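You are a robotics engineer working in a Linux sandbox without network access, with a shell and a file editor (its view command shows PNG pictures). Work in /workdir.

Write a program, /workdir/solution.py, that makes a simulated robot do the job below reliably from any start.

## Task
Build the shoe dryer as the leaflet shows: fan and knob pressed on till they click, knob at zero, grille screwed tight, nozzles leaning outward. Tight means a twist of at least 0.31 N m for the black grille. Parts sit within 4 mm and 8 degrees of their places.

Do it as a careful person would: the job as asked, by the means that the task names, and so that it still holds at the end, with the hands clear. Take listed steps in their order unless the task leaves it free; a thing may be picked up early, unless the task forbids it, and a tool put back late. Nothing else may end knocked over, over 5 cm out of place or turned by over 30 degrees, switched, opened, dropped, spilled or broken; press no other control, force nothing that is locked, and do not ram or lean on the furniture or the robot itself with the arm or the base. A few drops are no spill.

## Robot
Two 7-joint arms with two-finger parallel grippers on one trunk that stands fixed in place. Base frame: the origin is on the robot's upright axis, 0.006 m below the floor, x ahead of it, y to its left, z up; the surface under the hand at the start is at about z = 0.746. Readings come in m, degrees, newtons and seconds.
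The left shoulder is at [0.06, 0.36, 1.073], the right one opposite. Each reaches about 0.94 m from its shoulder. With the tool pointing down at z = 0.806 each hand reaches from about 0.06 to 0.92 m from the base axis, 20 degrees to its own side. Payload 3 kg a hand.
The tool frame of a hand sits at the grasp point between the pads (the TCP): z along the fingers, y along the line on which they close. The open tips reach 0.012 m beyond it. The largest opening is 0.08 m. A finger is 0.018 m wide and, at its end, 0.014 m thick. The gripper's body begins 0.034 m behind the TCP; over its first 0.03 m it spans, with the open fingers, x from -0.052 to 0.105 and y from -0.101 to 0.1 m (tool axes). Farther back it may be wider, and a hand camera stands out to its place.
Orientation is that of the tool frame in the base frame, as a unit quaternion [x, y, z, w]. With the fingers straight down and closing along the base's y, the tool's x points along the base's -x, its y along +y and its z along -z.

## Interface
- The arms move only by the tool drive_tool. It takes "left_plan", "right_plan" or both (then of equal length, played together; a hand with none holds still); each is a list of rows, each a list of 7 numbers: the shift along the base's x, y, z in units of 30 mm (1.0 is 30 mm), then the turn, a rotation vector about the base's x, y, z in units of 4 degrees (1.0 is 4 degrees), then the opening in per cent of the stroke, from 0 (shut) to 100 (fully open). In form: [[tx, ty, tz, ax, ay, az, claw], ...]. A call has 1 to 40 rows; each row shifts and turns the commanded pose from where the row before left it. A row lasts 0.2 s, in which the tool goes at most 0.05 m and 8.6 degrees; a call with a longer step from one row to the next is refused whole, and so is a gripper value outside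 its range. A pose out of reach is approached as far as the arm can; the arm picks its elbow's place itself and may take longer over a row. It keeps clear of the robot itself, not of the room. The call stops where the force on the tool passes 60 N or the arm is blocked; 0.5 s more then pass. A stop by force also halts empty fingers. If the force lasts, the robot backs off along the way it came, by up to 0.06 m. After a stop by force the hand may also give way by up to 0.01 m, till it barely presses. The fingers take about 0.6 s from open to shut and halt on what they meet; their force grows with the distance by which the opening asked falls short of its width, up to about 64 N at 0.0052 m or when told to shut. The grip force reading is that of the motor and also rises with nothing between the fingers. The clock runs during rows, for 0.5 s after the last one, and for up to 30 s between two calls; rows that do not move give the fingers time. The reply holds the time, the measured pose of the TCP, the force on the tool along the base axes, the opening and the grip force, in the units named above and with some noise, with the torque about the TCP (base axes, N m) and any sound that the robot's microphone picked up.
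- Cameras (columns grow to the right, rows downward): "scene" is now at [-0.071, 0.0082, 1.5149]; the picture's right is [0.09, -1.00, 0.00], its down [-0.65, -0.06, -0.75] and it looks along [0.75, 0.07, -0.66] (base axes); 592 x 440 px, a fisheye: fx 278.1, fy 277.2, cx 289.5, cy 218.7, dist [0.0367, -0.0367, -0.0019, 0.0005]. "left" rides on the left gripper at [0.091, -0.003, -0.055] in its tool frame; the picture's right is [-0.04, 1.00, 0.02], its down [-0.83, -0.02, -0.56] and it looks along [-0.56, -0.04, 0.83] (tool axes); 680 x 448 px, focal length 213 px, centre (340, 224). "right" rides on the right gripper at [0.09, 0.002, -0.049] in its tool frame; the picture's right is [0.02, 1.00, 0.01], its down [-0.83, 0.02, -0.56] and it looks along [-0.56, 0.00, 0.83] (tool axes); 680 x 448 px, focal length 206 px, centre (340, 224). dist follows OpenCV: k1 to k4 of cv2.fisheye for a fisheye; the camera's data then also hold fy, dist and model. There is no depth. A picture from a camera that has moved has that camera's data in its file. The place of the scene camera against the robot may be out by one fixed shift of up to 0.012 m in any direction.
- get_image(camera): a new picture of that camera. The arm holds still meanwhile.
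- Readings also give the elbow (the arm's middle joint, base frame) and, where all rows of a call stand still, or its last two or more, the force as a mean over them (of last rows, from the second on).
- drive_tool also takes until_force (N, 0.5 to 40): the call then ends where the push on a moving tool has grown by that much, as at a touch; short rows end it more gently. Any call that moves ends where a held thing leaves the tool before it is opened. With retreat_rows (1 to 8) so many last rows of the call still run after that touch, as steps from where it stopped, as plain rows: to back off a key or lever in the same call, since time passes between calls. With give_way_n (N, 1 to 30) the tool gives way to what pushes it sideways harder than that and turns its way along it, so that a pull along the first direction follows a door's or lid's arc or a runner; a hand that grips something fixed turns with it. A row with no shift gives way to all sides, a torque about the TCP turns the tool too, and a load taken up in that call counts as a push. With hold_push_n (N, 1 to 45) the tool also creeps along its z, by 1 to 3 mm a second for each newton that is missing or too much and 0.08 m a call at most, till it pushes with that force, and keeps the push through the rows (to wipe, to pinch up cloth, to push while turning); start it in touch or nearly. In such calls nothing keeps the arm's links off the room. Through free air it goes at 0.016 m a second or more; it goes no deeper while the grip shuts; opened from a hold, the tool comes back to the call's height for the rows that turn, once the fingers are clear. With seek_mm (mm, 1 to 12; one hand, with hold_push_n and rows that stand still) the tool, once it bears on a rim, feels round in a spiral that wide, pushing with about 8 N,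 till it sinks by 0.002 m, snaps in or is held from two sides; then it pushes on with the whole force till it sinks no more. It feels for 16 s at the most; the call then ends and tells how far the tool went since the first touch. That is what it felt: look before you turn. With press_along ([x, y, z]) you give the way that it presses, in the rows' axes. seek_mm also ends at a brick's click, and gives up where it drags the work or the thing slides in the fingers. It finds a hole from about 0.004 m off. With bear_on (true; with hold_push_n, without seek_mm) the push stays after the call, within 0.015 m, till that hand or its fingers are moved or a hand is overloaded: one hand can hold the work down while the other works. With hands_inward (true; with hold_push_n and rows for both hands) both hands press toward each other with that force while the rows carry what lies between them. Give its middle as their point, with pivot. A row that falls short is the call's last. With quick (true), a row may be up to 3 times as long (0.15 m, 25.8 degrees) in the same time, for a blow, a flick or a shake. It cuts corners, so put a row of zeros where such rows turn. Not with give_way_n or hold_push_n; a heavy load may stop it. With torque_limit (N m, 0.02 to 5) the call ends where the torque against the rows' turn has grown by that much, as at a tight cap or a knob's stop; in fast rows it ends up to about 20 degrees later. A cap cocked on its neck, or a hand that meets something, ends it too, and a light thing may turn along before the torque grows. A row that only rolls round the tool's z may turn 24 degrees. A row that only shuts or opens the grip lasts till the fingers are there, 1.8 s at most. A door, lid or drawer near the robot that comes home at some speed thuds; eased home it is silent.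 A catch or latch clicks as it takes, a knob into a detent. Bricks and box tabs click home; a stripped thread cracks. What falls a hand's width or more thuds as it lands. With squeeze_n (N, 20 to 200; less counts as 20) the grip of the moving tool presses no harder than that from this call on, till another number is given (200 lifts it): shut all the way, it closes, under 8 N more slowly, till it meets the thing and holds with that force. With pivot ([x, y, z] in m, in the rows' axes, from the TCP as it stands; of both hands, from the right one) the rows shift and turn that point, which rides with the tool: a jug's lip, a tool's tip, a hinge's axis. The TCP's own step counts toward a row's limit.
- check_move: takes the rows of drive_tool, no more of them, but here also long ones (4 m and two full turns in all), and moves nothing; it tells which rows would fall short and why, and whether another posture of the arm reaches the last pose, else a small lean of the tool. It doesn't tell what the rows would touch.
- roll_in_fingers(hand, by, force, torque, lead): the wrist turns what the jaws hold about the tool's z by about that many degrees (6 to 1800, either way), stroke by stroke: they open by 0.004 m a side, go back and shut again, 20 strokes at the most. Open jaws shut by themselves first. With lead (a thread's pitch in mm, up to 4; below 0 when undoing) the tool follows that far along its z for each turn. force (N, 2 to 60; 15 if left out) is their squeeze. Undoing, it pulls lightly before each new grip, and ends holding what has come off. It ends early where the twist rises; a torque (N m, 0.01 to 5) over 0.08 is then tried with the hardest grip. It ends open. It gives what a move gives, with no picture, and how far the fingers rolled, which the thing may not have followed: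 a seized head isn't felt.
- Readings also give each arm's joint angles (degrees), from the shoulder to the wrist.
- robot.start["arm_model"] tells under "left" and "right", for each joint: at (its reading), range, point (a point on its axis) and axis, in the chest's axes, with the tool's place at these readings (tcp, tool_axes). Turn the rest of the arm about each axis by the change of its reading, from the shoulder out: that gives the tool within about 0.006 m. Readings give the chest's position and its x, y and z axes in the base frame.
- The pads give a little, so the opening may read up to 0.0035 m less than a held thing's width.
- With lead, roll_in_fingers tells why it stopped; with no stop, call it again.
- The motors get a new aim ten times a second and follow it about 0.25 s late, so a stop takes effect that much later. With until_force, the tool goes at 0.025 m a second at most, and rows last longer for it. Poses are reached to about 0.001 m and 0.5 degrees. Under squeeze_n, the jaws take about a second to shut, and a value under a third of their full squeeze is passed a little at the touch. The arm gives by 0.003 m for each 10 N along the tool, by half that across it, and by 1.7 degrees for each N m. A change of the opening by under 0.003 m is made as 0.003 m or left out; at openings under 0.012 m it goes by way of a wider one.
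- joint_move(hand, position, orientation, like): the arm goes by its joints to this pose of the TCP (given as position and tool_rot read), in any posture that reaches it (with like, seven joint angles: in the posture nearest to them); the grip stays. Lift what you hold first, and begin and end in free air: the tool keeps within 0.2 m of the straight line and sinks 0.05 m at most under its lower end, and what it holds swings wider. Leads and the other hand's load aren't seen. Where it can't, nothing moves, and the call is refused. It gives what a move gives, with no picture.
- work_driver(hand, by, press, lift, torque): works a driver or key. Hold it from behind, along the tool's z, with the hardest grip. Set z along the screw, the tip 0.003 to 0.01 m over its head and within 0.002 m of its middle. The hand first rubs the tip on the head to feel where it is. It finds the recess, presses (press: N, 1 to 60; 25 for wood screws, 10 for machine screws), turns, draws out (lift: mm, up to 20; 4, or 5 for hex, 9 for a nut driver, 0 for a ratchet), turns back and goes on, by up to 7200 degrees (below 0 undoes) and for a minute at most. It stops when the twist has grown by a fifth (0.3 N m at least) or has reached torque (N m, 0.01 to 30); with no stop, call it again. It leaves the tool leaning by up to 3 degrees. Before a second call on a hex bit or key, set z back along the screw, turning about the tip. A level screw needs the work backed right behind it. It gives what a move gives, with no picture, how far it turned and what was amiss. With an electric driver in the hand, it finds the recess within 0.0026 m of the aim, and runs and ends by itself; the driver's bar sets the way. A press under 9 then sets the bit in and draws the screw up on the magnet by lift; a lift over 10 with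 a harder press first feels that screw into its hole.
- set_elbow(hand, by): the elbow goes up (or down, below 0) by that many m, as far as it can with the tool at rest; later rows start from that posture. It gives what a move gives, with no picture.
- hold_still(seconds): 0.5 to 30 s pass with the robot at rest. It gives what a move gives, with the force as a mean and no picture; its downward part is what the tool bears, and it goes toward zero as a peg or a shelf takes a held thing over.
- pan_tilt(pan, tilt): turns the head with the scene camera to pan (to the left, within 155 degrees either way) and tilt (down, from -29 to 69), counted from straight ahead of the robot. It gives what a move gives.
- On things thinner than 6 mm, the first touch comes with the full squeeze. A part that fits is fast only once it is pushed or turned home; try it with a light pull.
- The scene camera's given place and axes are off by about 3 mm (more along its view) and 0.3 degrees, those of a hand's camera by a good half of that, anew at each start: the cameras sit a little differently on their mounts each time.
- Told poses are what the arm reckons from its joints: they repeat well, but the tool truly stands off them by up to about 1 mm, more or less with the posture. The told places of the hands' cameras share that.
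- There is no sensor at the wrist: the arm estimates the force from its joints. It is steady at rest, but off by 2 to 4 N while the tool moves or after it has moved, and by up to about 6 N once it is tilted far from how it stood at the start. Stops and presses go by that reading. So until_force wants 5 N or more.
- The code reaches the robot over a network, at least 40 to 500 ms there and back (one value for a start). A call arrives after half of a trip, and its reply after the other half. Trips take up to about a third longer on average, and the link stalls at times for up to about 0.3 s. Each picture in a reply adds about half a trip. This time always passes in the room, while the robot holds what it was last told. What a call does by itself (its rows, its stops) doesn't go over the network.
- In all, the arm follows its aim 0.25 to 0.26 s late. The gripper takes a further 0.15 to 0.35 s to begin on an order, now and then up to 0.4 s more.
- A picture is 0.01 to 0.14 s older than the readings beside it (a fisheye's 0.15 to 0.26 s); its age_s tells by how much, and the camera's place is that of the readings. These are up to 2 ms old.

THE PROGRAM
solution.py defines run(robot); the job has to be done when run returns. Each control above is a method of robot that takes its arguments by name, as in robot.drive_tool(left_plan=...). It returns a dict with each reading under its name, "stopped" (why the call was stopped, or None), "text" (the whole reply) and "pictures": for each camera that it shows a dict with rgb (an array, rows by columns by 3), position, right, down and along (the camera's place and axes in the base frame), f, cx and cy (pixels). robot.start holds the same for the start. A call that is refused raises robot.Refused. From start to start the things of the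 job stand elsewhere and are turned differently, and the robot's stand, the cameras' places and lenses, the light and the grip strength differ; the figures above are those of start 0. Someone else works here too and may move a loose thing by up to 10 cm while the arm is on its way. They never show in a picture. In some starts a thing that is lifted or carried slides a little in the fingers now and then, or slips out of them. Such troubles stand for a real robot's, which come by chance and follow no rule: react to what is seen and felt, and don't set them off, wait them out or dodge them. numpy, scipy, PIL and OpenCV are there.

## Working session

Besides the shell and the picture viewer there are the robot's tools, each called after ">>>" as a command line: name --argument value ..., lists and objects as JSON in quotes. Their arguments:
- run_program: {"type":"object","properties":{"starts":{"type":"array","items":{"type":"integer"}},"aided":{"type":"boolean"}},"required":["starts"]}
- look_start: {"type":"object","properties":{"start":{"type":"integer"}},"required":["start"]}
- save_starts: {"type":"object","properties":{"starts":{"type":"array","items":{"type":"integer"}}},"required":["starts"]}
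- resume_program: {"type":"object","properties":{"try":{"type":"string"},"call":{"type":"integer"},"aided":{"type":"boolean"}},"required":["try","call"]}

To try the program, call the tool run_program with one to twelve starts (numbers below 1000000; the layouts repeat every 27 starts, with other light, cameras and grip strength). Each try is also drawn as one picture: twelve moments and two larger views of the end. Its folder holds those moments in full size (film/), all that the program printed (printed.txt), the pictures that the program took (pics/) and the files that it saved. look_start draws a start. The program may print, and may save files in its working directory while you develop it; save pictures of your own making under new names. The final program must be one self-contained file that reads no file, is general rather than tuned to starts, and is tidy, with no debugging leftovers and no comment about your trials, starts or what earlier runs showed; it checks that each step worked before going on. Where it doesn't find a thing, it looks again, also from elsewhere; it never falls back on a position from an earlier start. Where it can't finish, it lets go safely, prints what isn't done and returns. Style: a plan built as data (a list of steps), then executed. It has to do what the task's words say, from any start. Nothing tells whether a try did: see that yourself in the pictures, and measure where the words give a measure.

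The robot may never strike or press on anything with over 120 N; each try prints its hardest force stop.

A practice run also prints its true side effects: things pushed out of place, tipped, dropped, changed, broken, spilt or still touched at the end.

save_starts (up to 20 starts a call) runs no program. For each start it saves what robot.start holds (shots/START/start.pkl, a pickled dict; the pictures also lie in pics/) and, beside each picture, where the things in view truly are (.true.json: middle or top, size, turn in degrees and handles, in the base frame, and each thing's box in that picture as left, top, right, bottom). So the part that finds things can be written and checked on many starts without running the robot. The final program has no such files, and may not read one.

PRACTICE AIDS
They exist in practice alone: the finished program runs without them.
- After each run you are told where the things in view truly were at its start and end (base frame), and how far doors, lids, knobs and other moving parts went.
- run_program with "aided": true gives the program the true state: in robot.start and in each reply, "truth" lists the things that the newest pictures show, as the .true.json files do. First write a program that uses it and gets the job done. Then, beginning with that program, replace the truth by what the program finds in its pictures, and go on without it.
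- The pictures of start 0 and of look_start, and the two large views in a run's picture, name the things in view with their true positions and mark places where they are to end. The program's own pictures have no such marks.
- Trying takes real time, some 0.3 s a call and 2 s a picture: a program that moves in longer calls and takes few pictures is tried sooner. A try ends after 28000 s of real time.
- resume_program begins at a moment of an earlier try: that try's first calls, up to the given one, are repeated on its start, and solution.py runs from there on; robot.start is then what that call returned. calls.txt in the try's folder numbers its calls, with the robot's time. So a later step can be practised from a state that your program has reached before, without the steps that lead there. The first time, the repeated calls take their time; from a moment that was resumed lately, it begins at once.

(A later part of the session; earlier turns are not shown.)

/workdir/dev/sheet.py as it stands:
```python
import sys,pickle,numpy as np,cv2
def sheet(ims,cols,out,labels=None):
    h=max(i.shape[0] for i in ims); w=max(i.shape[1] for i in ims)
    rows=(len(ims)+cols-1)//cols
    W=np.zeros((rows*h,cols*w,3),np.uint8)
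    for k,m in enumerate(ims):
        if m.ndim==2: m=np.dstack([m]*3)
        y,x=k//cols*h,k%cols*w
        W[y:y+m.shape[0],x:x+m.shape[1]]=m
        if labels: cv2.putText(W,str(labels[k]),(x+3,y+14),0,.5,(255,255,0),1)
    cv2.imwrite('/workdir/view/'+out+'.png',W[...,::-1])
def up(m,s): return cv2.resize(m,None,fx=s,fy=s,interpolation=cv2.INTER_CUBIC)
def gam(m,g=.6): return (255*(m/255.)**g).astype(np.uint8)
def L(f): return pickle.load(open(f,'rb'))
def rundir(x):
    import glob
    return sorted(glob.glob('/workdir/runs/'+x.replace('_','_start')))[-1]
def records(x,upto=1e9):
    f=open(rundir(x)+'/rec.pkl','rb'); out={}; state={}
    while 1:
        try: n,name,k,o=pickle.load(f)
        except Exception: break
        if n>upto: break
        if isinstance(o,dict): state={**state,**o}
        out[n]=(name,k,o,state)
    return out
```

```bash
cd /workdir && sed -n 331,900p src/p4.py
```

```text
        self.let_go()
        if not scene.shapes:
            scene.survey()
        if concern is not None:
            scene.look_around(concern, step, anyhow=setbacks > 0)
        self.concern = None
        for ahead, aside in ((0, 0), (0, -300), (0, 300), (-200, -200), (-200, 200), (150, -450), (0, 500)):
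            if step.name in scene.seated or step.kind not in scene.missing():
                break
            scene.look_around(moved(scene.home, (ahead, aside, 0))[0], step, anyhow=True)

    def carry_out(self, step):
        for _ in range(8):
            if step.name not in self.scene.seated:
                part, moves = self.route(step)
                for move in moves:
                    getattr(self, move.action)(step, move, part)
        if step.name not in self.scene.seated:
            raise Setback("the part was set down too often")
        getattr(self, step.finish)(step, self.scene.seated[step.name])
        self.done.add(step.name)
        self.concern, self.rig.clicked = None, False

    # Choosing the moves

    def grips_of(self, shape):
        if shape.name not in self.grips:
            self.grips[shape.name] = Grips(shape)
        return self.grips[shape.name]

    def pick_costs(self, parts, *without):
        terrains = (self.scene.terrain(part, *without, level=min(part.foot, self.scene.table + BOARD)) for part in parts)
        return np.concatenate([self.grips_of(p.shape).costs([p.pose], t, from_above) for p, t in zip(parts, terrains)])

    def in_the_way(self, parts, further=True):
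        """Yields the things that bar the most open grip on any of these parts, and then those that hem them in."""
        scene = self.scene
        near = [t for t in (*scene.loose, scene.base) if t not in parts and min(norm(t.middle - p.middle) for p in parts) < 350]
        free = self.pick_costs(parts, *near)
        bars = [np.isinf(self.pick_costs(parts, *(t for t in near if t is not thing))) for thing in near]
        best = np.argmin(free + sum(bar * (8 if t in (scene.base, *self.aside) else 4) for t, bar in zip(near, bars)))
        barring = [thing for thing, bar in zip(near, bars) if bar.flat[best] and free.flat[best] < np.inf]
        yield from barring
        for thing in barring if further else ():
            yield from self.in_the_way([thing], further=False)

    def forethought(self, step):
        """Yields the things that have to be moved while the dryer is still low."""
        scene, to_come = self.scene, [s for s in PLAN if s.name not in self.scene.seated]
        parts = [Thing(scene.shapes[s.kind], scene.seat(s, s.turns[0])) for s in to_come]
        bare, built = scene.terrain(*scene.loose), scene.terrain(*scene.loose, plus=parts)
        if any(Router(self.grips_of(p.shape), "insert", [p.pose], bare).cost.min() > 3 for s, p in zip(to_come, parts) if s.onto):
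            yield scene.base
        for part in scene.loose if parts[to_come.index(step)].top > scene.base.top + 50 else ():
            now, later = (self.grips_of(part.shape).costs([part.pose], terrain, from_above).min() for terrain in (bare, built))
            if later >= max(4, now + 1) and part not in self.aside:
                yield part
                yield from self.in_the_way([part])

    def route(self, step):
        """The thing to take next for this step and the moves to make with it."""
        scene, shape = self.scene, self.scene.shapes[step.kind]
        parts = [thing for thing in scene.loose if thing.shape is shape]
        if not parts:
            raise Setback("the part is not to be seen")
        for found in filter(None, map(self.way_aside, self.forethought(step))):
            return found
        seats = scene.seat(step, step.turns)
        if shape.kind.reversible:
            seats = np.concatenate([seats, seats @ shape.about_middle(turn(*OVERTURNED))])
        router = Router(self.grips_of(shape), "insert", seats, scene.terrain())
        turns = Rotation.random(400, random_state=RANDOM).as_rotvec(degrees=True)
        in_air = shift(450, np.clip(scene.home[1, 3] / 2, -50, 120), scene.table + 210) @ turn(*turns.T) @ shift(*-shape.middle)
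        on_table = scene.free_places(parts, 0)
        return router.route(parts, self.pick_costs(parts), on_table, in_air) or self.make_room(parts)

    def make_room(self, parts):
        for found in filter(None, map(self.way_aside, self.in_the_way(parts))):
            return found
        self.concern, self.aside, self.scene.bumps = parts[0].middle, [], []
        raise Setback("no hand can bring the part to its seat")

    def way_aside(self, thing):
        """The thing and the moves that bring it to the free front of the table; None where there are none."""
        scene, grips, picks = self.scene, self.grips_of(thing.shape), self.pick_costs([thing])[0]
        if thing is scene.base:
            place = shift(*-45 * scene.home[:3, 0]) @ thing.pose
            blocked = Terrain(scene.loose, scene.table).headroom(moved(place, thing.shape.skin), 2) < 0
            total = np.where(blocked or place[0, 3] < scene.home[0, 3] - 110, np.inf, picks + grips.askew)
            h, g = np.unravel_index(total.argmin(), total.shape)
            moves = [Move("draw", HANDS[h], g, place)]
        else:
            router = Router(grips, "set_down", scene.free_places([thing], 150), scene.terrain())
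            total = picks + router.cost
            h, g = np.unravel_index(total.argmin(), total.shape)
            moves = [Move("pick", HANDS[h], g, thing.pose), *router.chain[h, g]]
        if total.min() == np.inf or self.aside.count(thing) > 1:
            return None
        self.aside.append(thing)
        return thing, moves

    def best_grip(self, part):
        """The hand and the grip with which to work on a part where it is."""
        grips = self.grips_of(part.shape)
        total = self.pick_costs([part])[0] + grips.askew + grips.poorness
        if total.min() == np.inf:
            raise Setback("no hand gets at the part")
        h, g = np.unravel_index(total.argmin(), total.shape)
        return HANDS[h], g

    # Keeping an eye on things

    @property
    def carried(self):
        return Thing(self.held.shape, self.rig.pose(self.holder) @ self.held.pose)

    def check_hold(self):
        self.concern = self.carried.middle
        if self.rig.opening(self.holder) < 5:
            self.holder = self.held = None
            raise Setback("the part has left the fingers")

    def follow_held(self, view):
        """Measures how the part sits in the fingers."""
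        self.check_hold()
        part, tool, others = self.carried, self.rig.pose(self.holder), self.scene.things()
        steady, slid = (fit(part, [view], others, spread, tool)
                        for spread in ((0.3, 0.7, 0.2, 0.3, 0.1, 0.7), (3, 0.7, 4, 1, 6, 1.5)))
        scores = [likeness(thing, [view], others, coloured=False) or SURE for thing in (steady, slid)]
        spots = [view.pixel(moved(view.inward @ thing.pose, part.shape.core)) for thing in (steady, slid)]
        if max(scores) < 0.5 * SURE:
            raise Setback("the part does not sit in the fingers as it should")
        has_slid = scores[1] > scores[0] + 0.06 and np.percentile(norm(spots[1] - spots[0], axis=1), 80) > 3
        part = slid if has_slid else steady
        try:
            self.check_marks(part, view, others)
        finally:
            self.held.pose = inv(tool) @ part.pose

    def check_marks(self, part, view, others):
        marked = as_marked(part, [view], others, lambda twin: 0.04 * (norm(way(part.pose, twin.pose)[3:]) < 15))
        misread, part.pose = norm(way(part.pose, marked.pose)[3:]) > 15, marked.pose
        if misread:
            self.concern = None
            raise Setback(f"the {part.shape.name} is turned another way than it seemed")

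    def watch(self, hand, *things):
        """Takes a picture and follows the held part and these things in it."""
        view = self.rig.look(hand)
        if self.held:
            self.follow_held(view)
        for thing in things:
            self.concern = thing.middle
            if not self.scene.follow(thing, [view], [self.carried] if self.held else []):
                raise Setback(f"the {thing.shape.name} is not where it was")
            if thing in self.scene.loose:
                self.check_marks(thing, view, self.scene.things(thing))
        return view

    # Handling a part

    def approach(self, hand, part, grip, opening):
        """Brings the open fingers down to a grip on the part. Returns by how much they have stopped short."""
        rig, scene = self.rig, self.scene
        watched = [scene.base] * (part in scene.seated.values()) + [part]
        self.concern = part.middle
        scene.park(OTHER[hand])
        rig.asked[hand] = opening
        rise = max(part.top - (part.pose @ grip)[2, 3], 0)
        rig.travel(hand, shift(z=rise + 35) @ part.pose @ grip, scene.terrain())
        self.watch(hand, *watched)
        rig.reach(hand, within_reach(hand, shift(z=rise + 18) @ part.pose @ grip))
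        for _ in range(2):
            short = rig.lower(hand, part.pose @ grip)
            if short < 2:
                break
        self.watch(hand, *watched)
        return short

    def close_on(self, hand, width):
        self.rig.grip(hand, 0)
        if not -5 < self.rig.opening(hand) - width < 3:
            self.rig.grip(hand, width + Grips.SLACK)
            raise Setback("the fingers did not close on the part")

    def take_hold(self, hand, part, g):
        rig, grips = self.rig, self.grips_of(part.shape)
        short = self.approach(hand, part, grips.poses[g], grips.openings[g])
        if short > 4:
            tips = moved(rig.pose(hand), finger_points(rig.opening(hand)))
            self.scene.bumps.append(tips[tips[:, 2] < tips[:, 2].min() + 3])
            raise Setback("the fingers met something on the way down")
        rig.reach(hand, shift(z=short + 0.5 if short > 1.5 else 0) @ part.pose @ grips.poses[g], pace=5)
        self.close_on(hand, grips.widths[g])

    def lift_off(self, hand, part):
        """Opens the fingers and lifts them off the part."""
        rig = self.rig
        rig.bear(hand, 0)
        rig.grip(hand, rig.opening(hand) + Grips.SLACK + 1)
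        rig.drive(hand, within_reach(hand, shift(z=part.top + 35 - rig.pose(hand)[2, 3]) @ rig.pose(hand)), pace=12)

    def release(self):
        """Leaves the held part where it is, and returns it."""
        self.rig.bear(self.holder, 0)
        hand, part = self.holder, self.held
        part.pose = self.carried.pose
        self.holder = self.held = None
        self.lift_off(hand, part)
        return part

    def carry(self, place):
        """Takes the held part to a pose in free air."""
        try:
            self.rig.travel(self.holder, place @ inv(self.held.pose), self.scene.terrain(),
                            [moved(self.held.pose, self.held.shape.skin[:400])])
        finally:
            self.check_hold()

    def let_go(self):
        """Puts a part that is still held down on the table, in the way that takes the least tipping."""
        if not self.held:
            return
        self.check_hold()
        hand, places = self.holder, self.scene.free_places([self.picked], 0)
        tools = places @ inv(self.held.pose)
        cost = self.scene.terrain().cost(hand, shift(z=3) @ tools, np.full(len(tools), self.rig.opening(hand) + Grips.SLACK))
        place = places[np.argmin(np.minimum(cost, 50) + 5 * tools[:, 2, 2])]
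        self.carry(shift(z=30) @ place)
        self.rig.lower(hand, shift(z=-10) @ place @ inv(self.held.pose))
        self.scene.loose.append(self.release())

    # The moves

    def pick(self, step, move, part):
        rig, hand = self.rig, move.hand
        self.take_hold(hand, part, move.grip)
        self.scene.loose.remove(part)
        self.picked = Thing(part.shape, part.pose)
        self.holder, self.held, part.pose = hand, part, inv(rig.pose(hand)) @ part.pose
        self.watch(hand)
        rig.drive(hand, shift(z=16) @ rig.pose(hand), pace=6)
        self.watch(hand)

    def draw(self, step, move, base):
        """Slides the base over the table."""
        rig, hand = self.rig, move.hand
        self.take_hold(hand, base, move.grip)
        start = rig.pose(hand)
        rig.drive(hand, move.place @ inv(base.pose) @ start, pace=5, until_force=25)
        self.scene.put(base, shift(*(rig.pose(hand) - start)[:2, 3]) @ base.pose)
        self.lift_off(hand, base)
        self.scene.look_around(base.middle)

    def set_down(self, step, move, part):
        rig, hand = self.rig, move.hand
        self.carry(shift(z=25) @ move.place)
        self.watch(hand)
        tool = move.place @ inv(self.held.pose)
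        rig.reach(hand, shift(z=14) @ tool)
        rig.lower(hand, shift(z=-8) @ tool)
        self.scene.loose.append(self.release())
        part.pose = shift(z=part.foot - self.scene.table if part.foot > self.scene.table + 4 else 0) @ move.place
        self.watch(hand, part)

    def hand_over(self, step, move, part):
        rig, giver, taker, grips = self.rig, self.holder, move.hand, self.grips_of(part.shape)
        grip = grips.poses[move.grip]
        self.scene.park(taker)
        self.carry(shift(y=120 * SIDE[giver]) @ move.place)
        self.watch(giver)
        rig.asked[taker] = grips.openings[move.grip] + 6
        rig.travel(taker, move.place @ grip @ shift(z=-50), self.scene.terrain())
        rig.reach(giver, move.place @ inv(self.held.pose))
        for back in (-25, 0):
            self.check_hold()
            seen = fit(self.carried, [rig.look(taker)], [], (1.5, 1.5, 1.5, 1, 1, 1))
            rig.reach(taker, seen.pose @ grip @ shift(z=back), pace=8)
        self.close_on(taker, grips.widths[move.grip])
        self.holder, part.pose = taker, inv(rig.pose(taker)) @ seen.pose
        rig.grip(giver, rig.opening(giver) + 16)
        rig.drive(giver, rig.pose(giver) @ shift(z=-55), pace=12)
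        for hand in (giver, taker):
            rig.drive(hand, shift(y=80 * SIDE[hand]) @ rig.pose(hand))
        self.scene.park(giver)
        self.watch(taker)

    def insert(self, step, move, part):
        """Lowers the part into its seat. On the rim of a firm seat it feels its way, on a wobbly one it tries close by."""
        rig, scene, hand = self.rig, self.scene, move.hand
        carriers = [scene.base] + ([scene.seated[step.onto]] if step.onto else [])
        local, depth = inv(carriers[-1].pose) @ move.place, step.depth * part.shape.scale
        entered = max(0.62 * depth, depth - 4)
        self.carry(shift(z=depth + 22) @ move.place)
        rig.clicked = False
        for attempt in range(30 if step.onto else 5):
            self.watch(hand, *carriers)
            tool = shift(*RANDOM.normal(0, 0.8 * ramp(attempt, 1, 6), 2)) @ carriers[-1].pose @ local @ inv(self.held.pose)
            rig.reach(hand, shift(z=depth + 5) @ tool, pace=10)
            if attempt:
                if rig.lower(hand, shift(z=-7) @ tool) - 7 > entered and not step.onto:
                    rig.push(hand, 8, seek_mm=4)
                    rig.bear(hand, 0)
                self.check_hold()
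                if -5 < (rig.pose(hand) - tool)[2, 3] < entered:
                    break
                rig.drive(hand, shift(z=depth + 5 - (rig.pose(hand) - tool)[2, 3]) @ rig.pose(hand), pace=5, until_force=8)
        else:
            raise Setback("the part does not go in")
        for force in (12, 20, 30):
            if (rig.pose(hand) - tool)[2, 3] > 2.2 and step.finish == "rest":
                rig.bear(hand, force)
        height = max(0, (rig.pose(hand) - tool)[2, 3])
        scene.seated[step.name] = self.release()
        part.pose = shift(z=height) @ carriers[-1].pose @ local
        self.gauge(step, hand, part)

    # Finishing a step

    def gauge(self, step, hand, part):
        """Sees how high a part stands in its seat."""
        scene = self.scene
        view, others = self.watch(hand, scene.base), scene.things(part)
        heights = np.arange(0, step.depth, 1.5) + scene.seat(step)[2, 3] - part.foot
        part.pose = max(shift(z=heights) @ part.pose, key=lambda pose: (
            likeness(Thing(part.shape, pose), [view], others, coloured=False) or 0) - 0.001 * pose[2, 3])
        if not scene.follow(part, [view]):
            raise Setback("the part is not in its seat")

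    def rest(self, step, part):
        """Makes sure that the part is right down in its seat."""
        for force in (15, 30, 45, None):
            if part.foot - self.scene.seat(step)[2, 3] < 2.5:
                return
            if force:
                hand, g = self.best_grip(part)
                self.take_hold(hand, part, g)
                self.rig.bear(hand, force)
                self.lift_off(hand, part)
                self.gauge(step, hand, part)
        raise Setback("the part does not go right down")

    def click(self, step, part):
        """Presses on the part with shut fingers till it clicks."""
        rig, grips = self.rig, self.grips_of(part.shape)
        if rig.clicked:
            return
        hand, g = self.best_grip(part)
        tips = moved(grips.poses[g], finger_points(0.0))
        lowest = tips[tips[:, 2] < tips[:, 2].min() + 1].mean(0)
        self.approach(hand, part, shift(*2 * part.shape.middle - lowest - (0, 0, 1)) @ grips.poses[g], 0)
        for force in (15, 30, 42, 52):
            if not rig.clicked:
                rig.bear(hand, force)
        self.lift_off(hand, part)
        if not rig.clicked:
            raise Setback("there was no click")

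    def screw(self, step, part):
        """Turns the part clockwise, as far as the wrist goes with each grip, till it is tight."""
        rig, grips = self.rig, self.grips_of(part.shape)
        straight = np.flatnonzero(grips.askew < 0.01)
        for _ in range(7):
            ways = [(LIMITS[hand][1, 5] - joints[5], hand, g) for hand in HANDS for g in straight
                    for joints, strain in [posture(hand, part.pose @ grips.poses[g])] if strain < np.inf]
            if not ways:
                raise Setback("no hand gets at the part")
            room, hand, g = max(ways, key=lambda w: w[0] + 200 * np.sign(SIDE[w[1]] * (part.middle[1] + 20)))
            self.take_hold(hand, part, g)
            start = rig.pose(hand)
            rig.push(hand, 20)
            rows = np.tile((0, 0, 0, 0, 0, -1.6), (int(min(room, 240) / 1.6), 1))
            stopped = rig.play(hand, rows, hold_push_n=20, torque_limit=0.55)
            part.pose = rig.pose(hand) @ inv(start) @ part.pose
            self.lift_off(hand, part)
            if stopped:
                return
        raise Setback("the thread does not take")


def run(robot):
    job = Job(robot)
    job.run()
    job.withdraw()
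    left = [step.name for step in PLAN if step.name not in job.done]
    print("Not done: " + ", ".join(left) if left else "The shoe dryer is built.")
```

```bash
cd /workdir && cat dev/hook.py dev/build.sh dev/ed.py dev/lg.sh dev/v.py dev/rp.py; ls runs; ls dev
```

```text
# ---- dev hook
import pickle as _pk, time as _tm, sys as _sys, traceback as _tb, os as _os
np.set_printoptions(suppress=True, linewidth=200, precision=1)
class _H:
    n = 0; log = None; rec = None; truth = []; job = None; t = 0; resume = None; last = None
def _P(*a):
    if _H.log is None: _H.log = open('log.txt', 'w')
    print(*a, file=_H.log, flush=True)
def _tn(n): return {'long duct': 'long white', 'short duct': 'short black', 'nozzle': 'teal nozzle'}.get(n, n)
def _err(t):
    c = [x for x in _H.truth or [] if _tn(t.shape.name) in x['name']]
    if not c: return ''
    x = min(c, key=lambda x: norm(np.array(x['centre']) * 1000 - t.middle))
    yaw = np.degrees(np.arctan2(t.pose[1, 0], t.pose[0, 0])); per = {'fan': 30, 'filter': 1e-3, 'cartridge': 1e-3, 'grille': 180, 'long duct': 180, 'short duct': 180}.get(t.shape.name, 360)
    return 'err %s yaw %.0f tilt %.1f/%d' % (t.middle - np.array(x['centre']) * 1000, (yaw - x['yaw'] + per / 2) % per - per / 2, angle(t.pose[:3, 2], np.array([0, 0, 1])), x['tilt'])
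class _Rec:
    def __init__(s, robot):
        s.r = robot; s.start = robot.start; s.Refused = robot.Refused; s.f = open('rec.pkl', 'wb'); _pk.dump((_H.n, 'start', {}, dict(robot.start)), s.f)
    def __getattr__(s, name):
        def f(**k):
            st = [fr.name for fr in _tb.extract_stack()[:-2] if not fr.name.startswith(('_', '<')) and fr.name not in ('play', 'run', 'carry_out', 'main')]
            try: o = getattr(s.r, name)(**k)
            except s.Refused as e:
                _H.n += 1; _P(_H.n, 'REFUSED', name, e); _pk.dump((_H.n, name, k, str(e)), s.f); raise
            _H.n += 1; _pk.dump((_H.n, name, k, dict(o)), s.f); s.f.flush()
            if name == 'get_image': _H.truth = o.get('truth'); _P(' ', _H.n, 'img', k['camera'], '/'.join(st[-3:])); return o
            h = k.get('hand') or ('left' if 'left_plan' in k else 'right'); rows = np.array(k.get(h + '_plan', [[0] * 7]))
            if h + '_position' not in o: _P(' ', _H.n, name, o['text']); return o
            _H.t = o['time_s']; T = tool_pose(o, h)
            extra = [l for l in o['text'].split('\n') if l and not l.startswith(('time_s', 'left_', 'right_', 'chest', 'head')) and 'joints allow' not in l]
            _P(' ', _H.n, 't%.0f' % _H.t, h[0].upper(), '/'.join(st[-3:]), name[:5] * (name != 'drive_tool'), len(rows), rows[:, :3].sum(0) * 30, *[f'{a}={b}' for a, b in k.items() if 'plan' not in a and a != 'press_along'],
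               '->', T[:3, 3], 'F', np.array(o[h + '_contact_force']), 'Tz', o[h + '_torque'][2], 'w%.1f' % (o[h + '_gripper_width'] * 1000), 'E%.0f' % norm(links(h, posture(h, T)[0])[0][:3, 3] - np.array(o[h + '_elbow']) * 1000), *[e[:130] for e in extra])
            return o
        return f
def _wrap(cls, name, before=None, after=None):
    if not hasattr(cls, name): return
    old = getattr(cls, name)
    def _f(self, *a, **k):
        c = before(self, *a, **k) if before else None
        r = old(self, *a, **k)
        if after: after(self, r, c, *a, **k)
        return r
    setattr(cls, name, _f)
_lk = likeness
def likeness(thing, *a, **k):
    r = _lk(thing, *a, **k); _H.prev, _H.last = _H.last, r
    return r
def _snap(self, step, setbacks):
    _H.job = self; robot = self.rig.robot; self.rig.robot = None; g = self.grips; self.grips = {}
    _pk.dump(_plain((self, RANDOM.bit_generator.state)), open(f'snap{_H.n}.pkl', 'wb')); self.rig.robot = robot; self.grips = g
    _P('== STEP', step.name, setbacks, 'call', _H.n, 't', _H.t, 'cpu %.0f' % _tm.process_time())
def _plain(o, memo=None):
    import io
    class P(_pk.Pickler):
        def persistent_id(s, x):
            if isinstance(x, type) and globals().get(x.__name__) is x and x.__module__ == Job.__module__: return ('cls', x.__name__)
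            if isinstance(x, Kind): return ('kind', [k for k in KINDS if KINDS[k] is x][0])
    b = io.BytesIO(); P(b).dump(o); return b.getvalue()
def _restore(path):
    import io
    class U(_pk.Unpickler):
        def persistent_load(s, p): return globals()[p[1]] if p[0] == 'cls' else KINDS[p[1]]
    job, state = U(io.BytesIO(_pk.load(open(path, 'rb')))).load(); RANDOM.bit_generator.state = state
    return job
_wrap(Job, 'prepare', _snap)
def _route(self, r, c, step, *a, **k):
    if r: _P('  ROUTE', r[0].shape.name, r[0].middle, *['%s %s g%d lean%.0f' % (m.action, m.hand, m.grip, angle((m.place @ self.grips[r[0].shape.name].poses[m.grip])[:3, 2], DOWN[:3, 2])) for m in r[1]])
_wrap(Job, 'route', None, _route)
_wrap(Job, 'follow_held', lambda s, *a, **k: s.held.pose.copy(), lambda s, r, c, *a, **k: _P('      held', s.held.shape.name, _H.prev and round(float(_H.prev), 2), _H.last and round(float(_H.last), 2), way(c, s.held.pose), _err(s.carried)))
_wrap(Scene, 'follow', lambda s, t, *a, **k: t.pose.copy(), lambda s, r, c, t, *a, **k: _P('      follow', t.shape.name, _H.last and round(float(_H.last), 2), way(c, t.pose), _err(t), '' if r else 'LOST'))
_wrap(Scene, 'search', None, lambda s, r, c, shape, *a, **k: _P('      search', shape.name, r and (r.middle, _err(r))))
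_wrap(Scene, 'survey', None, lambda s, r, c: _P('  SURVEY scale %.4f table %.1f' % (s.base.shape.scale, s.table), *[way(np.eye(4), m) for m in s.rig.mounts.values()], s.missing()))
_wrap(Job, 'gauge', None, lambda s, r, c, step, hand, part: _P('      gauge %.1f' % (part.foot - s.scene.seat(step)[2, 3])))
_wrap(Rig, 'lower', None, lambda s, r, c, *a, **k: _P('      short %.1f' % r))
_print = print
def print(*a, **k):
    if 'file' not in k: _P('!!', *a); _print('[%d]' % _H.n, *a)
    else: _print(*a, **k)
_run = run
def run(robot):
    if _H.resume:
        _H.n = int(_H.resume.split('snap')[1][:-4]); job = _restore(_H.resume); init = Job.__init__
        def again(self, r):
            init(self, r); fresh = self.__dict__.copy(); self.__dict__.update(job.__dict__)
            for part in ('rig', 'scene'):
                for key, v in fresh[part].__dict__.items(): getattr(self, part).__dict__.setdefault(key, v)
            self.rig.robot = r
        Job.__init__ = again
    _run(_Rec(robot))
    print('time', _H.t, 'cpu %.0f' % _tm.process_time())
#!/bin/sh
cd /workdir; cat src/p[0-9].py > dev/main.py
if [ "$1" = final ]; then cp dev/main.py solution.py; elif [ -n "$1" ]; then cat dev/main.py dev/hook.py > solution.py; [ "$1" != hook ] && cat dev/$1.py >> solution.py; fi; true
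def ed(f,*pairs):
    f='/workdir/src/'+f+'.py' if '/' not in f else f
    s=open(f).read()
    for a,b in zip(pairs[::2],pairs[1::2]):
        assert s.count(a)==1,(s.count(a),a)
        s=s.replace(a,b)
    open(f,'w').write(s)
def between(f,a,b,new):
    f='/workdir/src/'+f+'.py'; s=open(f).read(); assert s.count(a)==1,(s.count(a),a)
    i=s.index(a); j=s.index(b,i+1) if b else len(s)
    open(f,'w').write(s[:i]+new+s[j:])
#!/bin/bash
# lg.sh RUN_START FROM TO [grep -v pattern]
d=$(ls -d /workdir/runs/${1/_/_start} | tail -1)
awk -v a=$2 -v b=$3 '/^ +[0-9]+ /{n=$1} n>=a&&n<=b' $d/log.txt | grep -Ev "${4:-ZZZ}" | sed -E 's/ +/ /g; s/\[ /[/g; s/ \]/]/g; s/stopped in row ([0-9]+) \((right|left) hand\): /STOP\1 /; s/the force on the tool changed by as much as was asked.*/force/' | cut -c1-${W:-190}
"""v.py RUN CALL... : contact sheet of pictures; -z crop zoom"""
import sys,glob,cv2,numpy as np
from sheet import *
a=sys.argv[1:]; z='-z' in a; a=[x for x in a if x!='-z']; ims=[]; lab=[]
for x in a:
    if '_' in x: R=records(x); continue
    name,k,o,_=R[int(x)]; m=gam(np.asarray(o['pictures'][k['camera']]['rgb']),.75)
    ims.append(up(m[130:370,200:480],2) if z else m); lab.append(x)
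sheet(ims,min(len(ims),3 if z else 2),'a',lab)
"""replay helpers: job=replay('014_10',snap,upto) runs the current code on recorded replies"""
import os; os.environ['OMP_NUM_THREADS']='1'; os.environ['OPENBLAS_NUM_THREADS']='1'
import sys,glob,time,pickle
from sheet import *
exec(compile(open('/workdir/dev/main.py').read(),'/workdir/dev/main.py','exec'))
exec(open('/workdir/dev/hook.py').read().split("_lk = likeness")[0])
_s=open('/workdir/dev/hook.py').read(); exec(_s[_s.index('def _restore'):_s.index("_wrap(Job, 'prepare'")])
np.set_printoptions(precision=2)
def snap(x,n):
    d=rundir(x); k=max(k for k in (int(f.split('snap')[1][:-4]) for f in glob.glob(d+'/snap*.pkl')) if k<=n)
    return _restore(f'{d}/snap{k}.pkl')
def view(R,n,job):
    name,k,o,st=R[n]; v=View(k['camera'],o['pictures'][k['camera']],st,job.rig.mounts); v.truth=o.get('truth'); return v
def true_thing(v,shape,near):
    c=[x for x in v.truth if _tn(shape.name) in x['name']]; x=min(c,key=lambda x:norm(np.array(x['centre'])*1000-near))
    return Thing(shape,shift(*np.array(x['centre'])*1000)@turn(z=x['yaw'])@shift(*-shape.middle))
def draw(v,things,z=1,crop=None,size=300,others=None,pad=12):
    lo=np.zeros(2,int); m=gam(v.rgb,.7)
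    if crop is not None:
        uv=v.pixel(moved(v.inward@crop.pose,crop.shape.corners)); lo=np.clip(uv.min(0)-pad,0,[650,420]).astype(int); hi=np.clip(uv.max(0)+pad,lo+20,[680,448]).astype(int)
        m=m[lo[1]:hi[1],lo[0]:hi[0]]; z=size/max(hi-lo)
    m=cv2.resize(m,None,fx=z,fy=z,interpolation=cv2.INTER_CUBIC)
    for t in things:
        o=Outline(t,v,[x for x in (others or things) if x is not t],0)
        for q in (v.pixel(o.points)-lo+.5)*z-.5: cv2.circle(m,tuple(np.round(q).astype(int).tolist()),0 if z<2.5 else 1,(255,0,0) if t.shape.name!='knob' else (0,0,255),-1)
    return m
002_start1
004_start0
005_start0
006_start9
007_start19
008_start21
009_start21
010_start21
011_start21
012_start12
012_start16
012_start2
012_start23
012_start24
012_start4
012_start5
012_start8
012_start9
013_start10
014_start10
014_start19
015_start10
015_start19
015_start26
016_start10
017_start10
018_start10
019_start0
019_start19
019_start26
020_start12
020_start19
020_start8
am21.py
base9.pkl
build.sh
cam.py
col.pkl
col.py
det.py
e1.py
ed.py
exp0.py
fitbase.py
fitlib.py
fitnoz.py
fitparts.py
hook.py
kin.py
leaf.py
lg.sh
lib0.py
main.py
rp.py
sheet.py
t1.py
t2.py
t3.py
t4.py
t5.py
t6.py
t7.py
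truths.py
util.py
v.py
```

```bash
cd /workdir && cat dev/t5.py; cat runs/020_start12/printed.txt | head -30; dev/lg.sh 020_start12 455 515 2>&1 | cut -c1-220 | head -90
```

```text
from util import *
class R: 
    class Refused(Exception): pass
def scene_of(s):
    R.start=L(f'../shots/{s}/start.pkl'); j=Job(R); sc=j.scene; T=truth(s)
    B=[t for t in T if 'base' in t['name']][0]; k=B['size'][0]/.24; sc.shapes={n:Shape(n,k) for n in KINDS}
    for t in T:
        n=[n for n in KINDS if tname(n) in t['name']]
        if not n: continue
        sh=sc.shapes[n[0]]; r=turn(z=t['yaw'])
        if t['tilt']>45: r=r@(turn(z=180)@turn(y=-131) if n[0]=='nozzle' else turn(x=90)@turn(z=90*('duct' in n[0] and t['centre'][2]-B['foot_top_z'][0]>.016)))
        th=Thing(sh,shift(*np.array(t['centre'])*1000)@r@shift(*-sh.middle))
        if n[0]=='base': sc.base=th; th.pose[2,3]=sc.table=B['foot_top_z'][0]*1000; sc.home=max(th.pose@turn(z=(0,90,180,270)),key=lambda p:p[0,0])
        else: sc.loose.append(th)
    return j
def go(s):
    j=scene_of(s); sc=j.scene; o=f'{s} {sc.home[:2,3].round()}:'; t0=time.time()
    for st in PLAN:
        o+=' | '+st.kind[:3]
        try:
            for k in range(8):
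                part,moves=j.route(st)
                if part.shape.name!=st.kind: o+=' <'+part.shape.name[:4]+'>'
                for m in moves: o+=' %s%s%.0f'%(m.action[0],m.hand[0].upper(),angle((m.place@j.grips[part.shape.name].poses[m.grip])[:3,2],DOWN[:3,2]))
                sc.put(part,m.place)
                if m.action=='insert': sc.seated[st.name]=part; sc.loose.remove(part); break
            else: o+=' FAIL loop'
        except Setback as e: o+=' FAIL '+str(e)[-9:]
    import re
    return re.sub(r' \| \w+ p.(\d|1\d|20) i.(\d|1\d|20)\b','',o)+' %.0fs'%(time.time()-t0)
if __name__=='__main__':
    from multiprocessing import Pool
    for r in Pool(2).imap(go,list(map(int,sys.argv[1:]))): print(r,flush=True)
[482] second short duct: the fingers met something on the way down
[498] second short duct: the fingers met something on the way down
[508] second short duct: no hand can bring the part to its seat
[620] The shoe dryer is built.
[620] time 769.2 cpu 68
ls: cannot access '/workdir/runs/020_startstart12': No such file or directory
awk: fatal: cannot open file `/log.txt' for reading: No such file or directory
```

```bash
cd /workdir && dev/lg.sh 020_12 465 560 2>&1 | cut -c1-200 | head -130
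```

```text
 465 t562 R carry/travel/drive 10 [-23.6 177.8 261.7] -> [644.7 -21.2 1087.6] F [0.3 2.1 0.5] Tz 0.26 w35.4 E30
 466 t564 R carry/travel/drive 8 [-83. 169.1 -183.5] -> [561.7 148.5 902.3] F [0.6 2.3 0.1] Tz 0.12 w35.4 E38
 467 img right insert/watch/look
 held short duct 0.36 0.37 [-0.1 -0.4 -0.1 0.1 0. -0.3] err [0.7 -0.6 -0.8] yaw -1 tilt 0.3/0
 follow base 0.55 [0.1 1. -0.2 0. -0. 0.2] err [0.4 1.1 1.3] yaw 0 tilt 0.1/0 
 468 t566 R insert/reach/drive 3 [-0.2 1.1 -20.] -> [561.4 149.9 883.] F [1.1 1.8 0.3] Tz 0.18 w35.4 E39
 469 img right insert/watch/look
 held short duct 0.3 0.32 [-0.1 0.1 -0.1 -0.1 0. -0.1] err [0.5 -1.1 -1.] yaw -0 tilt 0.3/0
 follow base 0.57 [0.2 -0.3 -0.2 0. -0. -0.] err [0.6 0.7 1.1] yaw 0 tilt 0.1/0 
 470 t568 R insert/lower/drive 7 [0.1 -0.5 -32.7] until_force=6 -> [561.6 148.6 857.6] F [1.5 4.3 0.3] Tz 0.23 w35.4 E43 STOP7 force
 short 7.1
 471 t569 R release/lift_off/grip 1 [0. 0. 0.] -> [560.8 149. 857.6] F [0.9 3.8 -0.2] Tz 0.15 w45.4 E43
 472 t571 R release/lift_off/drive 5 [-0.6 0.3 52.2] -> [560.6 149.3 909.2] F [1.1 1.8 -1.9] Tz 0.03 w45.4 E41
 473 img right gauge/watch/look
 follow base 0.55 [0.1 0.1 -0.1 0. -0. -0.] err [0.7 0.8 1.] yaw 0 tilt 0.1/0 
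 follow short duct 0.4 [0. -0.1 -0.3 0.2 -0. 0.3] err [0.6 0. -0.9] yaw 1 tilt 0.3/0 
 gauge -0.3
== STEP second short duct 0 call 473 t 570.7 cpu 45
 ROUTE short duct [751.9 -67.8 758.3] pick right g711 lean20 hand_over left g161 lean77 insert left g161 lean0
 474 t581 R approach/travel/drive 7 [101.5 -101.5 114.] -> [661.4 48.8 1023.3] F [0.9 2.5 0.7] Tz 0.22 w45.4 E54
 475 t583 R approach/travel/drive 5 [83.1 -142.9 21.] -> [744.5 -94.3 1044.2] F [2.1 2.4 0.1] Tz 0.0 w45.4 E69
 476 t585 R travel/reach/drive 8 [0.2 -0.2 -238.2] -> [745.2 -94.9 805.4] F [-0.1 0.8 -0.7] Tz 0.05 w45.4 E93
 477 img right approach/watch/look
 follow short duct 0.37 [0.7 -1.7 -0.6 0.1 -0. -0.2] err [1.7 -1.5 -0.2] yaw 1 tilt 89.9/90 
 478 t586 R approach/reach/drive 1 [0.7 -1.7 -17.3] -> [746. -95.9 789.7] F [0.8 3.1 -0.5] Tz 0.03 w45.4 E94
 479 t587 R approach/reach/drive 1 [-0. -0.2 -0.2] -> [745.9 -96.3 789.3] F [1. 3.3 -0.3] Tz 0.03 w45.4 E94
 480 t589 R approach/lower/drive 6 [-0. -0.1 -25.5] until_force=6 -> [746.6 -97.1 767.6] F [1.3 1.7 -0.4] Tz 0.18 w45.4 E93 STOP6 force
 short 4.2
 481 t590 R approach/lower/drive 1 [-0.8 0.4 -4.2] until_force=6 -> [745.8 -97.1 767.5] F [1.5 2.5 1.1] Tz 0.21 w45.4 E94 STOP1 force
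 short 4.1
 482 img right approach/watch/look
 follow short duct 0.41 [0.1 0.4 -0.1 0.1 -0. -0.2] err [1.9 -1.1 -0.3] yaw 1 tilt 89.8/90 
!! second short duct: the fingers met something on the way down
== STEP second short duct 1 call 482 t 589.8 cpu 53
 483 t593 R fly/travel/drive 11 [0. 0. 274.4] -> [745.4 -96.6 1041.6] F [2. 1.2 -0.8] Tz -0.1 w79.9 E69
 484 t594 R fly/travel/drive 2 [-3.8 -29.8 -23.] -> [742. -127.3 1018.3] F [1.4 2.6 0.2] Tz 0.14 w79.9 E64
 485 img right look_around/look_at/look
 486 t597 R fly/travel/drive 10 [-47.3 53. 40.1] -> [694.6 -73.3 1058.9] F [0.4 1.8 -0.2] Tz 0.2 w79.9 E28
 487 img right look_around/look_at/look
 488 t598 R fly/travel/drive 5 [29.1 34.4 2.9] -> [724. -39.2 1062.3] F [0.2 0.8 -0.8] Tz 0.15 w79.9 E19
 489 t600 R fly/travel/drive 6 [9.6 24.7 -2.6] -> [732.7 -14.3 1059.3] F [1.4 1.5 -0.7] Tz 0.18 w79.9 E4
 490 img right look_around/look_at/look
 follow base 0.65 [-0. -0.7 0.5 0. 0. 0.1] err [0.6 0.1 1.5] yaw 0 tilt 0.1/0 
 follow short duct 0.57 [-0.1 0.9 0.3 -0. 0. -0.1] err [1.8 -0.2 -0.] yaw 1 tilt 89.9/90 
 follow fan None [0. 0. 0. 0. 0. 0.] err [0.8 0.3 0.9] yaw 3 tilt 0.4/0 
 follow filter 0.77 [0. -0.4 0.6 0.1 0. -0.] err [1. -0.1 1.] yaw -0 tilt 0.2/0 
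 follow grille 0.54 [-0.3 -0.5 1.6 0.6 0. -0.1] err [0.4 -0.3 0.] yaw 0 tilt 0.3/0 
 follow cartridge 0.86 [-0.1 0.2 1.2 -0.4 -0.2 -0.] err [0.8 -0.5 -0.5] yaw -0 tilt 0.6/0 
 follow long duct 0.73 [0.1 0.1 -0. -0.6 -0.2 1.] err [0.9 -0.5 0.7] yaw 1 tilt 0.3/0 
 follow nozzle 0.49 [-0.1 0.6 1.5 0.1 -1. 1.] err [0.5 -0.1 0.2] yaw 1 tilt 0.7/0 
 ROUTE short duct [752.8 -68.2 758.] pick right g688 lean45 hand_over left g114 lean46 insert left g114 lean0
 491 t606 R approach/travel/drive 6 [-3.2 21.1 -10.3] -> [730.2 6.6 1048.3] F [2.2 2.2 -0.3] Tz 0.27 w44.0 E32
 492 t607 R approach/travel/drive 5 [15.2 -104.1 -0.4] -> [745.1 -97.9 1047.7] F [2.4 2.6 -1.6] Tz 0.15 w44.0 E43
 493 t610 R travel/reach/drive 9 [0. 0.1 -242.1] -> [745.7 -97.8 806.5] F [2.5 0.6 -1.6] Tz 0.15 w44.0 E79
 494 img right approach/watch/look
 follow short duct 0.49 [-1.2 -0.4 -0.1 -0. -0.1 -0.1] err [0.7 -0.6 -0.1] yaw 0 tilt 89.9/90 
 495 t611 R approach/reach/drive 1 [-1.2 -0.3 -17.2] -> [744.1 -98.1 790.] F [2.9 2.5 0.8] Tz 0.19 w44.0 E81
 496 t612 R approach/lower/drive 6 [0. 0.1 -27.2] until_force=6 -> [744. -98.6 768.6] F [2.8 2.1 0.] Tz 0.21 w44.0 E82 STOP6 force
 short 6.5
 497 t613 R approach/lower/drive 2 [0.1 0.7 -6.5] until_force=6 -> [744.5 -98.4 768.8] F [1.8 1.1 -0.7] Tz 0.06 w44.0 E82 STOP2 force
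 short 6.7
 498 img right approach/watch/look
 follow short duct 0.52 [-0.5 0.3 -0.1 -0. -0.1 -0.4] err [0.5 -0.4 -0.3] yaw 0 tilt 89.9/90 
!! second short duct: the fingers met something on the way down
== STEP second short duct 2 call 498 t 613.4 cpu 57
 499 t617 R fly/travel/drive 12 [0. -0. 277.1] -> [743.9 -98.5 1046.5] F [2.3 2.1 -0.7] Tz 0.07 w79.9 E43
 500 t620 R fly/travel/drive 12 [6.4 15.8 -10.] -> [751. -82.2 1036.1] F [1.9 0.7 -1.6] Tz 0.08 w79.9 E65
 501 t623 R fly/travel/drive 13 [-6.1 -43.9 -17.2] -> [744.3 -126.5 1018.6] F [1.7 1.7 -0.6] Tz 0.13 w79.9 E75
 502 t624 R fly/travel/raise_elbow set_e 1 [0 0 0] hand=right by=0.014213520136986972 -> [744.4 -126.2 1018.9] F [1.1 1.1 -0.6] Tz 0.14 w79.9 E51
 503 img right look_around/look_at/look
 504 t627 R fly/travel/drive 10 [-50.5 49.6 40.1] -> [694.4 -76.8 1058.9] F [1.8 1.8 -0.5] Tz 0.18 w79.9 E19
 505 img right look_around/look_at/look
 506 t628 R fly/travel/drive 5 [25.8 35.8 2.1] -> [720.1 -41.1 1061.1] F [0.5 1.8 -0.6] Tz 0.16 w79.9 E11
 507 t630 R fly/travel/drive 5 [8.9 26. -1.8] -> [728.8 -14.5 1059.2] F [1.6 1.7 1.] Tz 0.08 w79.9 E1
 508 img right look_around/look_at/look
 follow base 0.66 [-0. -0.1 0. 0. -0. 0.] err [0.6 -0. 1.5] yaw 0 tilt 0.1/0 
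 follow short duct 0.54 [1.7 0.3 0.1 -0. 0. 0.7] err [1.8 0.1 -0.1] yaw 1 tilt 89.9/90 
 follow fan None [0. 0. 0. 0. 0. 0.] err [0.7 0.1 0.9] yaw 3 tilt 0.4/0 
 follow filter 0.76 [-0.1 -0. -0.4 0.2 -0.1 0.] err [0.8 -0.3 0.6] yaw -0 tilt 0.3/0 
 follow grille 0.53 [-0.1 0.3 -0.7 -0.2 0.1 -0.] err [0.4 -0.1 -0.6] yaw 0 tilt 0.2/0 
 follow cartridge 0.86 [-0.1 0.1 -0.4 -0.2 -0.1 0.] err [0.8 -0.4 -0.9] yaw 0 tilt 0.9/0 
 follow long duct 0.75 [0. -0.1 0. 0. -0.1 -0.2] err [0.8 -0.8 0.7] yaw 1 tilt 0.4/0 
 follow nozzle 0.52 [0. 0.2 -0.2 -0.2 -0.4 0.7] err [0.3 0.2 0.] yaw 1 tilt 1.1/0 
!! second short duct: no hand can bring the part to its seat
== STEP second short duct 3 call 508 t 630.2 cpu 62
 509 t637 R fly/travel/drive 10 [13.4 -48.5 -14.8] -> [741.8 -63.7 1044.1] F [0.4 2.1 -0.2] Tz 0.11 w79.9 E22
 510 t640 R fly/travel/drive 11 [10.8 -62.6 -24.2] -> [753.4 -126.2 1020.8] F [0.8 2.8 0.2] Tz 0.17 w79.9 E55
 511 t641 R travel/reach/drive 1 [-0.1 0. -1.4] -> [753.2 -126.5 1019.1] F [0.4 2.7 0.1] Tz 0.12 w79.9 E55
 512 img right look_around/look_at/look
 513 t644 R fly/travel/drive 10 [-56.4 43. 39.9] -> [696.4 -83.3 1059.6] F [0.7 1.4 -1.7] Tz 0.08 w79.9 E23
 514 img right look_around/look_at/look
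 515 t645 R fly/travel/drive 5 [19.1 37.2 1.2] -> [715.6 -45.9 1060.1] F [0.4 3.1 -0.5] Tz 0.15 w79.9 E14
 516 t647 R fly/travel/drive 5 [7.8 28.4 -1.2] -> [723.1 -17.3 1058.5] F [0.6 2.7 -1.2] Tz 0.1 w79.9 E3
 517 img right look_around/look_at/look
 follow base 0.64 [0.2 -0. 0.2 0. -0. -0.1] err [0.8 -0.1 1.7] yaw 0 tilt 0.1/0 
 follow short duct 0.51 [-0.1 0.1 0.2 -0. 0. -0.] err [1.7 0.2 0.] yaw 1 tilt 90.0/90 
 follow fan None [0. 0. 0. 0. 0. 0.] err [1. 0.1 1.1] yaw 3 tilt 0.4/0 
 follow filter 0.71 [-0.1 0. 0.2 0.1 -0.1 -0.1] err [1. -0.3 1.1] yaw -0 tilt 0.5/0 
 follow grille 0.52 [-0. -0. 0.1 0.1 -0.1 -0.1] err [0.5 -0.2 -0.3] yaw 0 tilt 0.3/0 
 follow cartridge 0.83 [-0. 0. 0.1 -0.1 -0.1 0.] err [0.8 -0.4 -0.6] yaw 0 tilt 1.0/0 
 follow long duct 0.69 [-0. -0. 0. -0.1 0.1 -0.1] err [1. -0.8 0.9] yaw 1 tilt 0.2/0 
 follow nozzle 0.51 [-0.1 0.1 0.1 -0.1 -0.2 0.1] err [0.2 0.2 0.4] yaw 1 tilt 1.3/0 
 ROUTE short duct [752.7 -67.8 758.] pick right g711 lean20 hand_over left g161 lean56 insert left g161 lean0
 518 t652 R approach/travel/drive 10 [15.1 -8.6 -8.8] -> [738.2 -26.3 1050.7] F [1.7 2.4 -1.1] Tz 0.2 w44.0 E30
 519 t655 R approach/travel/drive 8 [7.4 -68.9 -3.9] -> [745.7 -94.2 1046.4] F [0.7 2.2 -1.1] Tz 0.1 w44.0 E67
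 520 t657 R travel/reach/drive 9 [0. -0.2 -240.3] -> [745.5 -94.8 805.4] F [0.6 2. -0.4] Tz 0.02 w44.0 E89
 521 img right approach/watch/look
 follow short duct 0.32 [0.3 -1.3 -0.5 0.1 -0. 0.1] err [2. -1.1 -0.4] yaw 1 tilt 89.9/90 
 522 t658 R approach/reach/drive 1 [0.4 -1.3 -17.3] -> [746.5 -96.3 788.8] F [2.8 3.3 -1.7] Tz 0.09 w44.0 E89
 523 t660 R approach/lower/drive 6 [-0.1 -0. -25.5] until_force=6 -> [746.6 -95.7 763.8] F [-0.1 3.6 1.9] Tz 0.09 w44.0 E89
 short 0.6
 524 img right approach/watch/look
 follow short duct 0.37 [-0. 0.3 -0.1 0. -0. -0.1] err [2.1 -0.8 -0.5] yaw 1 tilt 89.9/90 
 525 t662 R take_hold/close_on/grip 1 [0. 0. 0.] -> [746.5 -96.1 763.8] F [0.6 2.3 0.] Tz 0.09 w34.8 E89
 526 img right pick/watch/look
 held short duct 0.3 0.31 [-0.1 -1.3 -0. -0. 0. -0.5] err [2.1 -0. -0.4] yaw 0 tilt 89.9/90
 527 t663 R pick/drive 3 [0.2 0.1 16.3] -> [746.4 -96.4 779.4] F [0.8 2.3 -0.7] Tz 0.07 w34.8 E89
 528 img right pick/watch/look
 held short duct 0.4 0.41 [-0.1 -0.1 -0.1 -0.1 -0. -0.3] err [1.9 -0.2 -0.7] yaw 1 tilt 89.9/90
 529 t666 R carry/travel/drive 11 [-0.1 -0.2 271.2] -> [746.4 -96.3 1051.6] F [1.3 1.3 -0.7] Tz 0.1 w34.8 E64
 530 t667 R carry/travel/drive 3 [-81.6 -9.8 -1.8] -> [664.7 -105.8 1049.1] F [3.2 1. -0.8] Tz 0.18 w34.8 E75
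 531 t668 R carry/travel/raise_elbow set_e 1 [0 0 0] hand=right by=0.010785248666023563 -> [665.1 -105.6 1049.9] F [2.9 2.4 -1.4] Tz 0.16 w34.8 E49
 532 t670 R carry/travel/drive 5 [-106.8 -4.9 -105.] -> [557.9 -111.4 944.] F [2.9 1. -1.7] Tz 0.19 w34.8 E60
 533 t671 R carry/travel/drive 3 [-100.9 -1. 0.1] -> [457.4 -111.7 945.1] F [4.1 1.2 -1.] Tz 0.32 w34.8 E18
 534 img right hand_over/watch/look
 held short duct 0.53 0.54 [0.2 0.1 0.2 -0. 0. 0.2] err [1.3 0.1 -1.4] yaw 0 tilt 55.7/56
 535 t673 L hand_over/travel/drive 7 [46.6 -161.7 -16.5] -> [386.5 149. 1072.9] F [-0.8 0.6 -0.2] Tz 0.2 w49.4 E10
 536 t676 L hand_over/travel/drive 9 [45.4 -59.2 -67.2] -> [431. 89.6 1006.3] F [-0.4 1.6 2.6] Tz 0.14 w49.4 E0
 537 t676 L travel/reach/drive 1 [0.2 -0.1 -11.7] -> [431.9 89.3 994.6] F [0.7 -0.3 1.4] Tz 0.07 w49.4 E1
 538 t678 R hand_over/reach/drive 6 [-0. 119.9 0.] -> [457. 8.7 944.7] F [2.7 1. 0.5] Tz 0.2 w34.8 E65
```

```bash
cd /workdir/dev && python3 v.py 020_12 482 485 490 524
```

```text
(no output)
```

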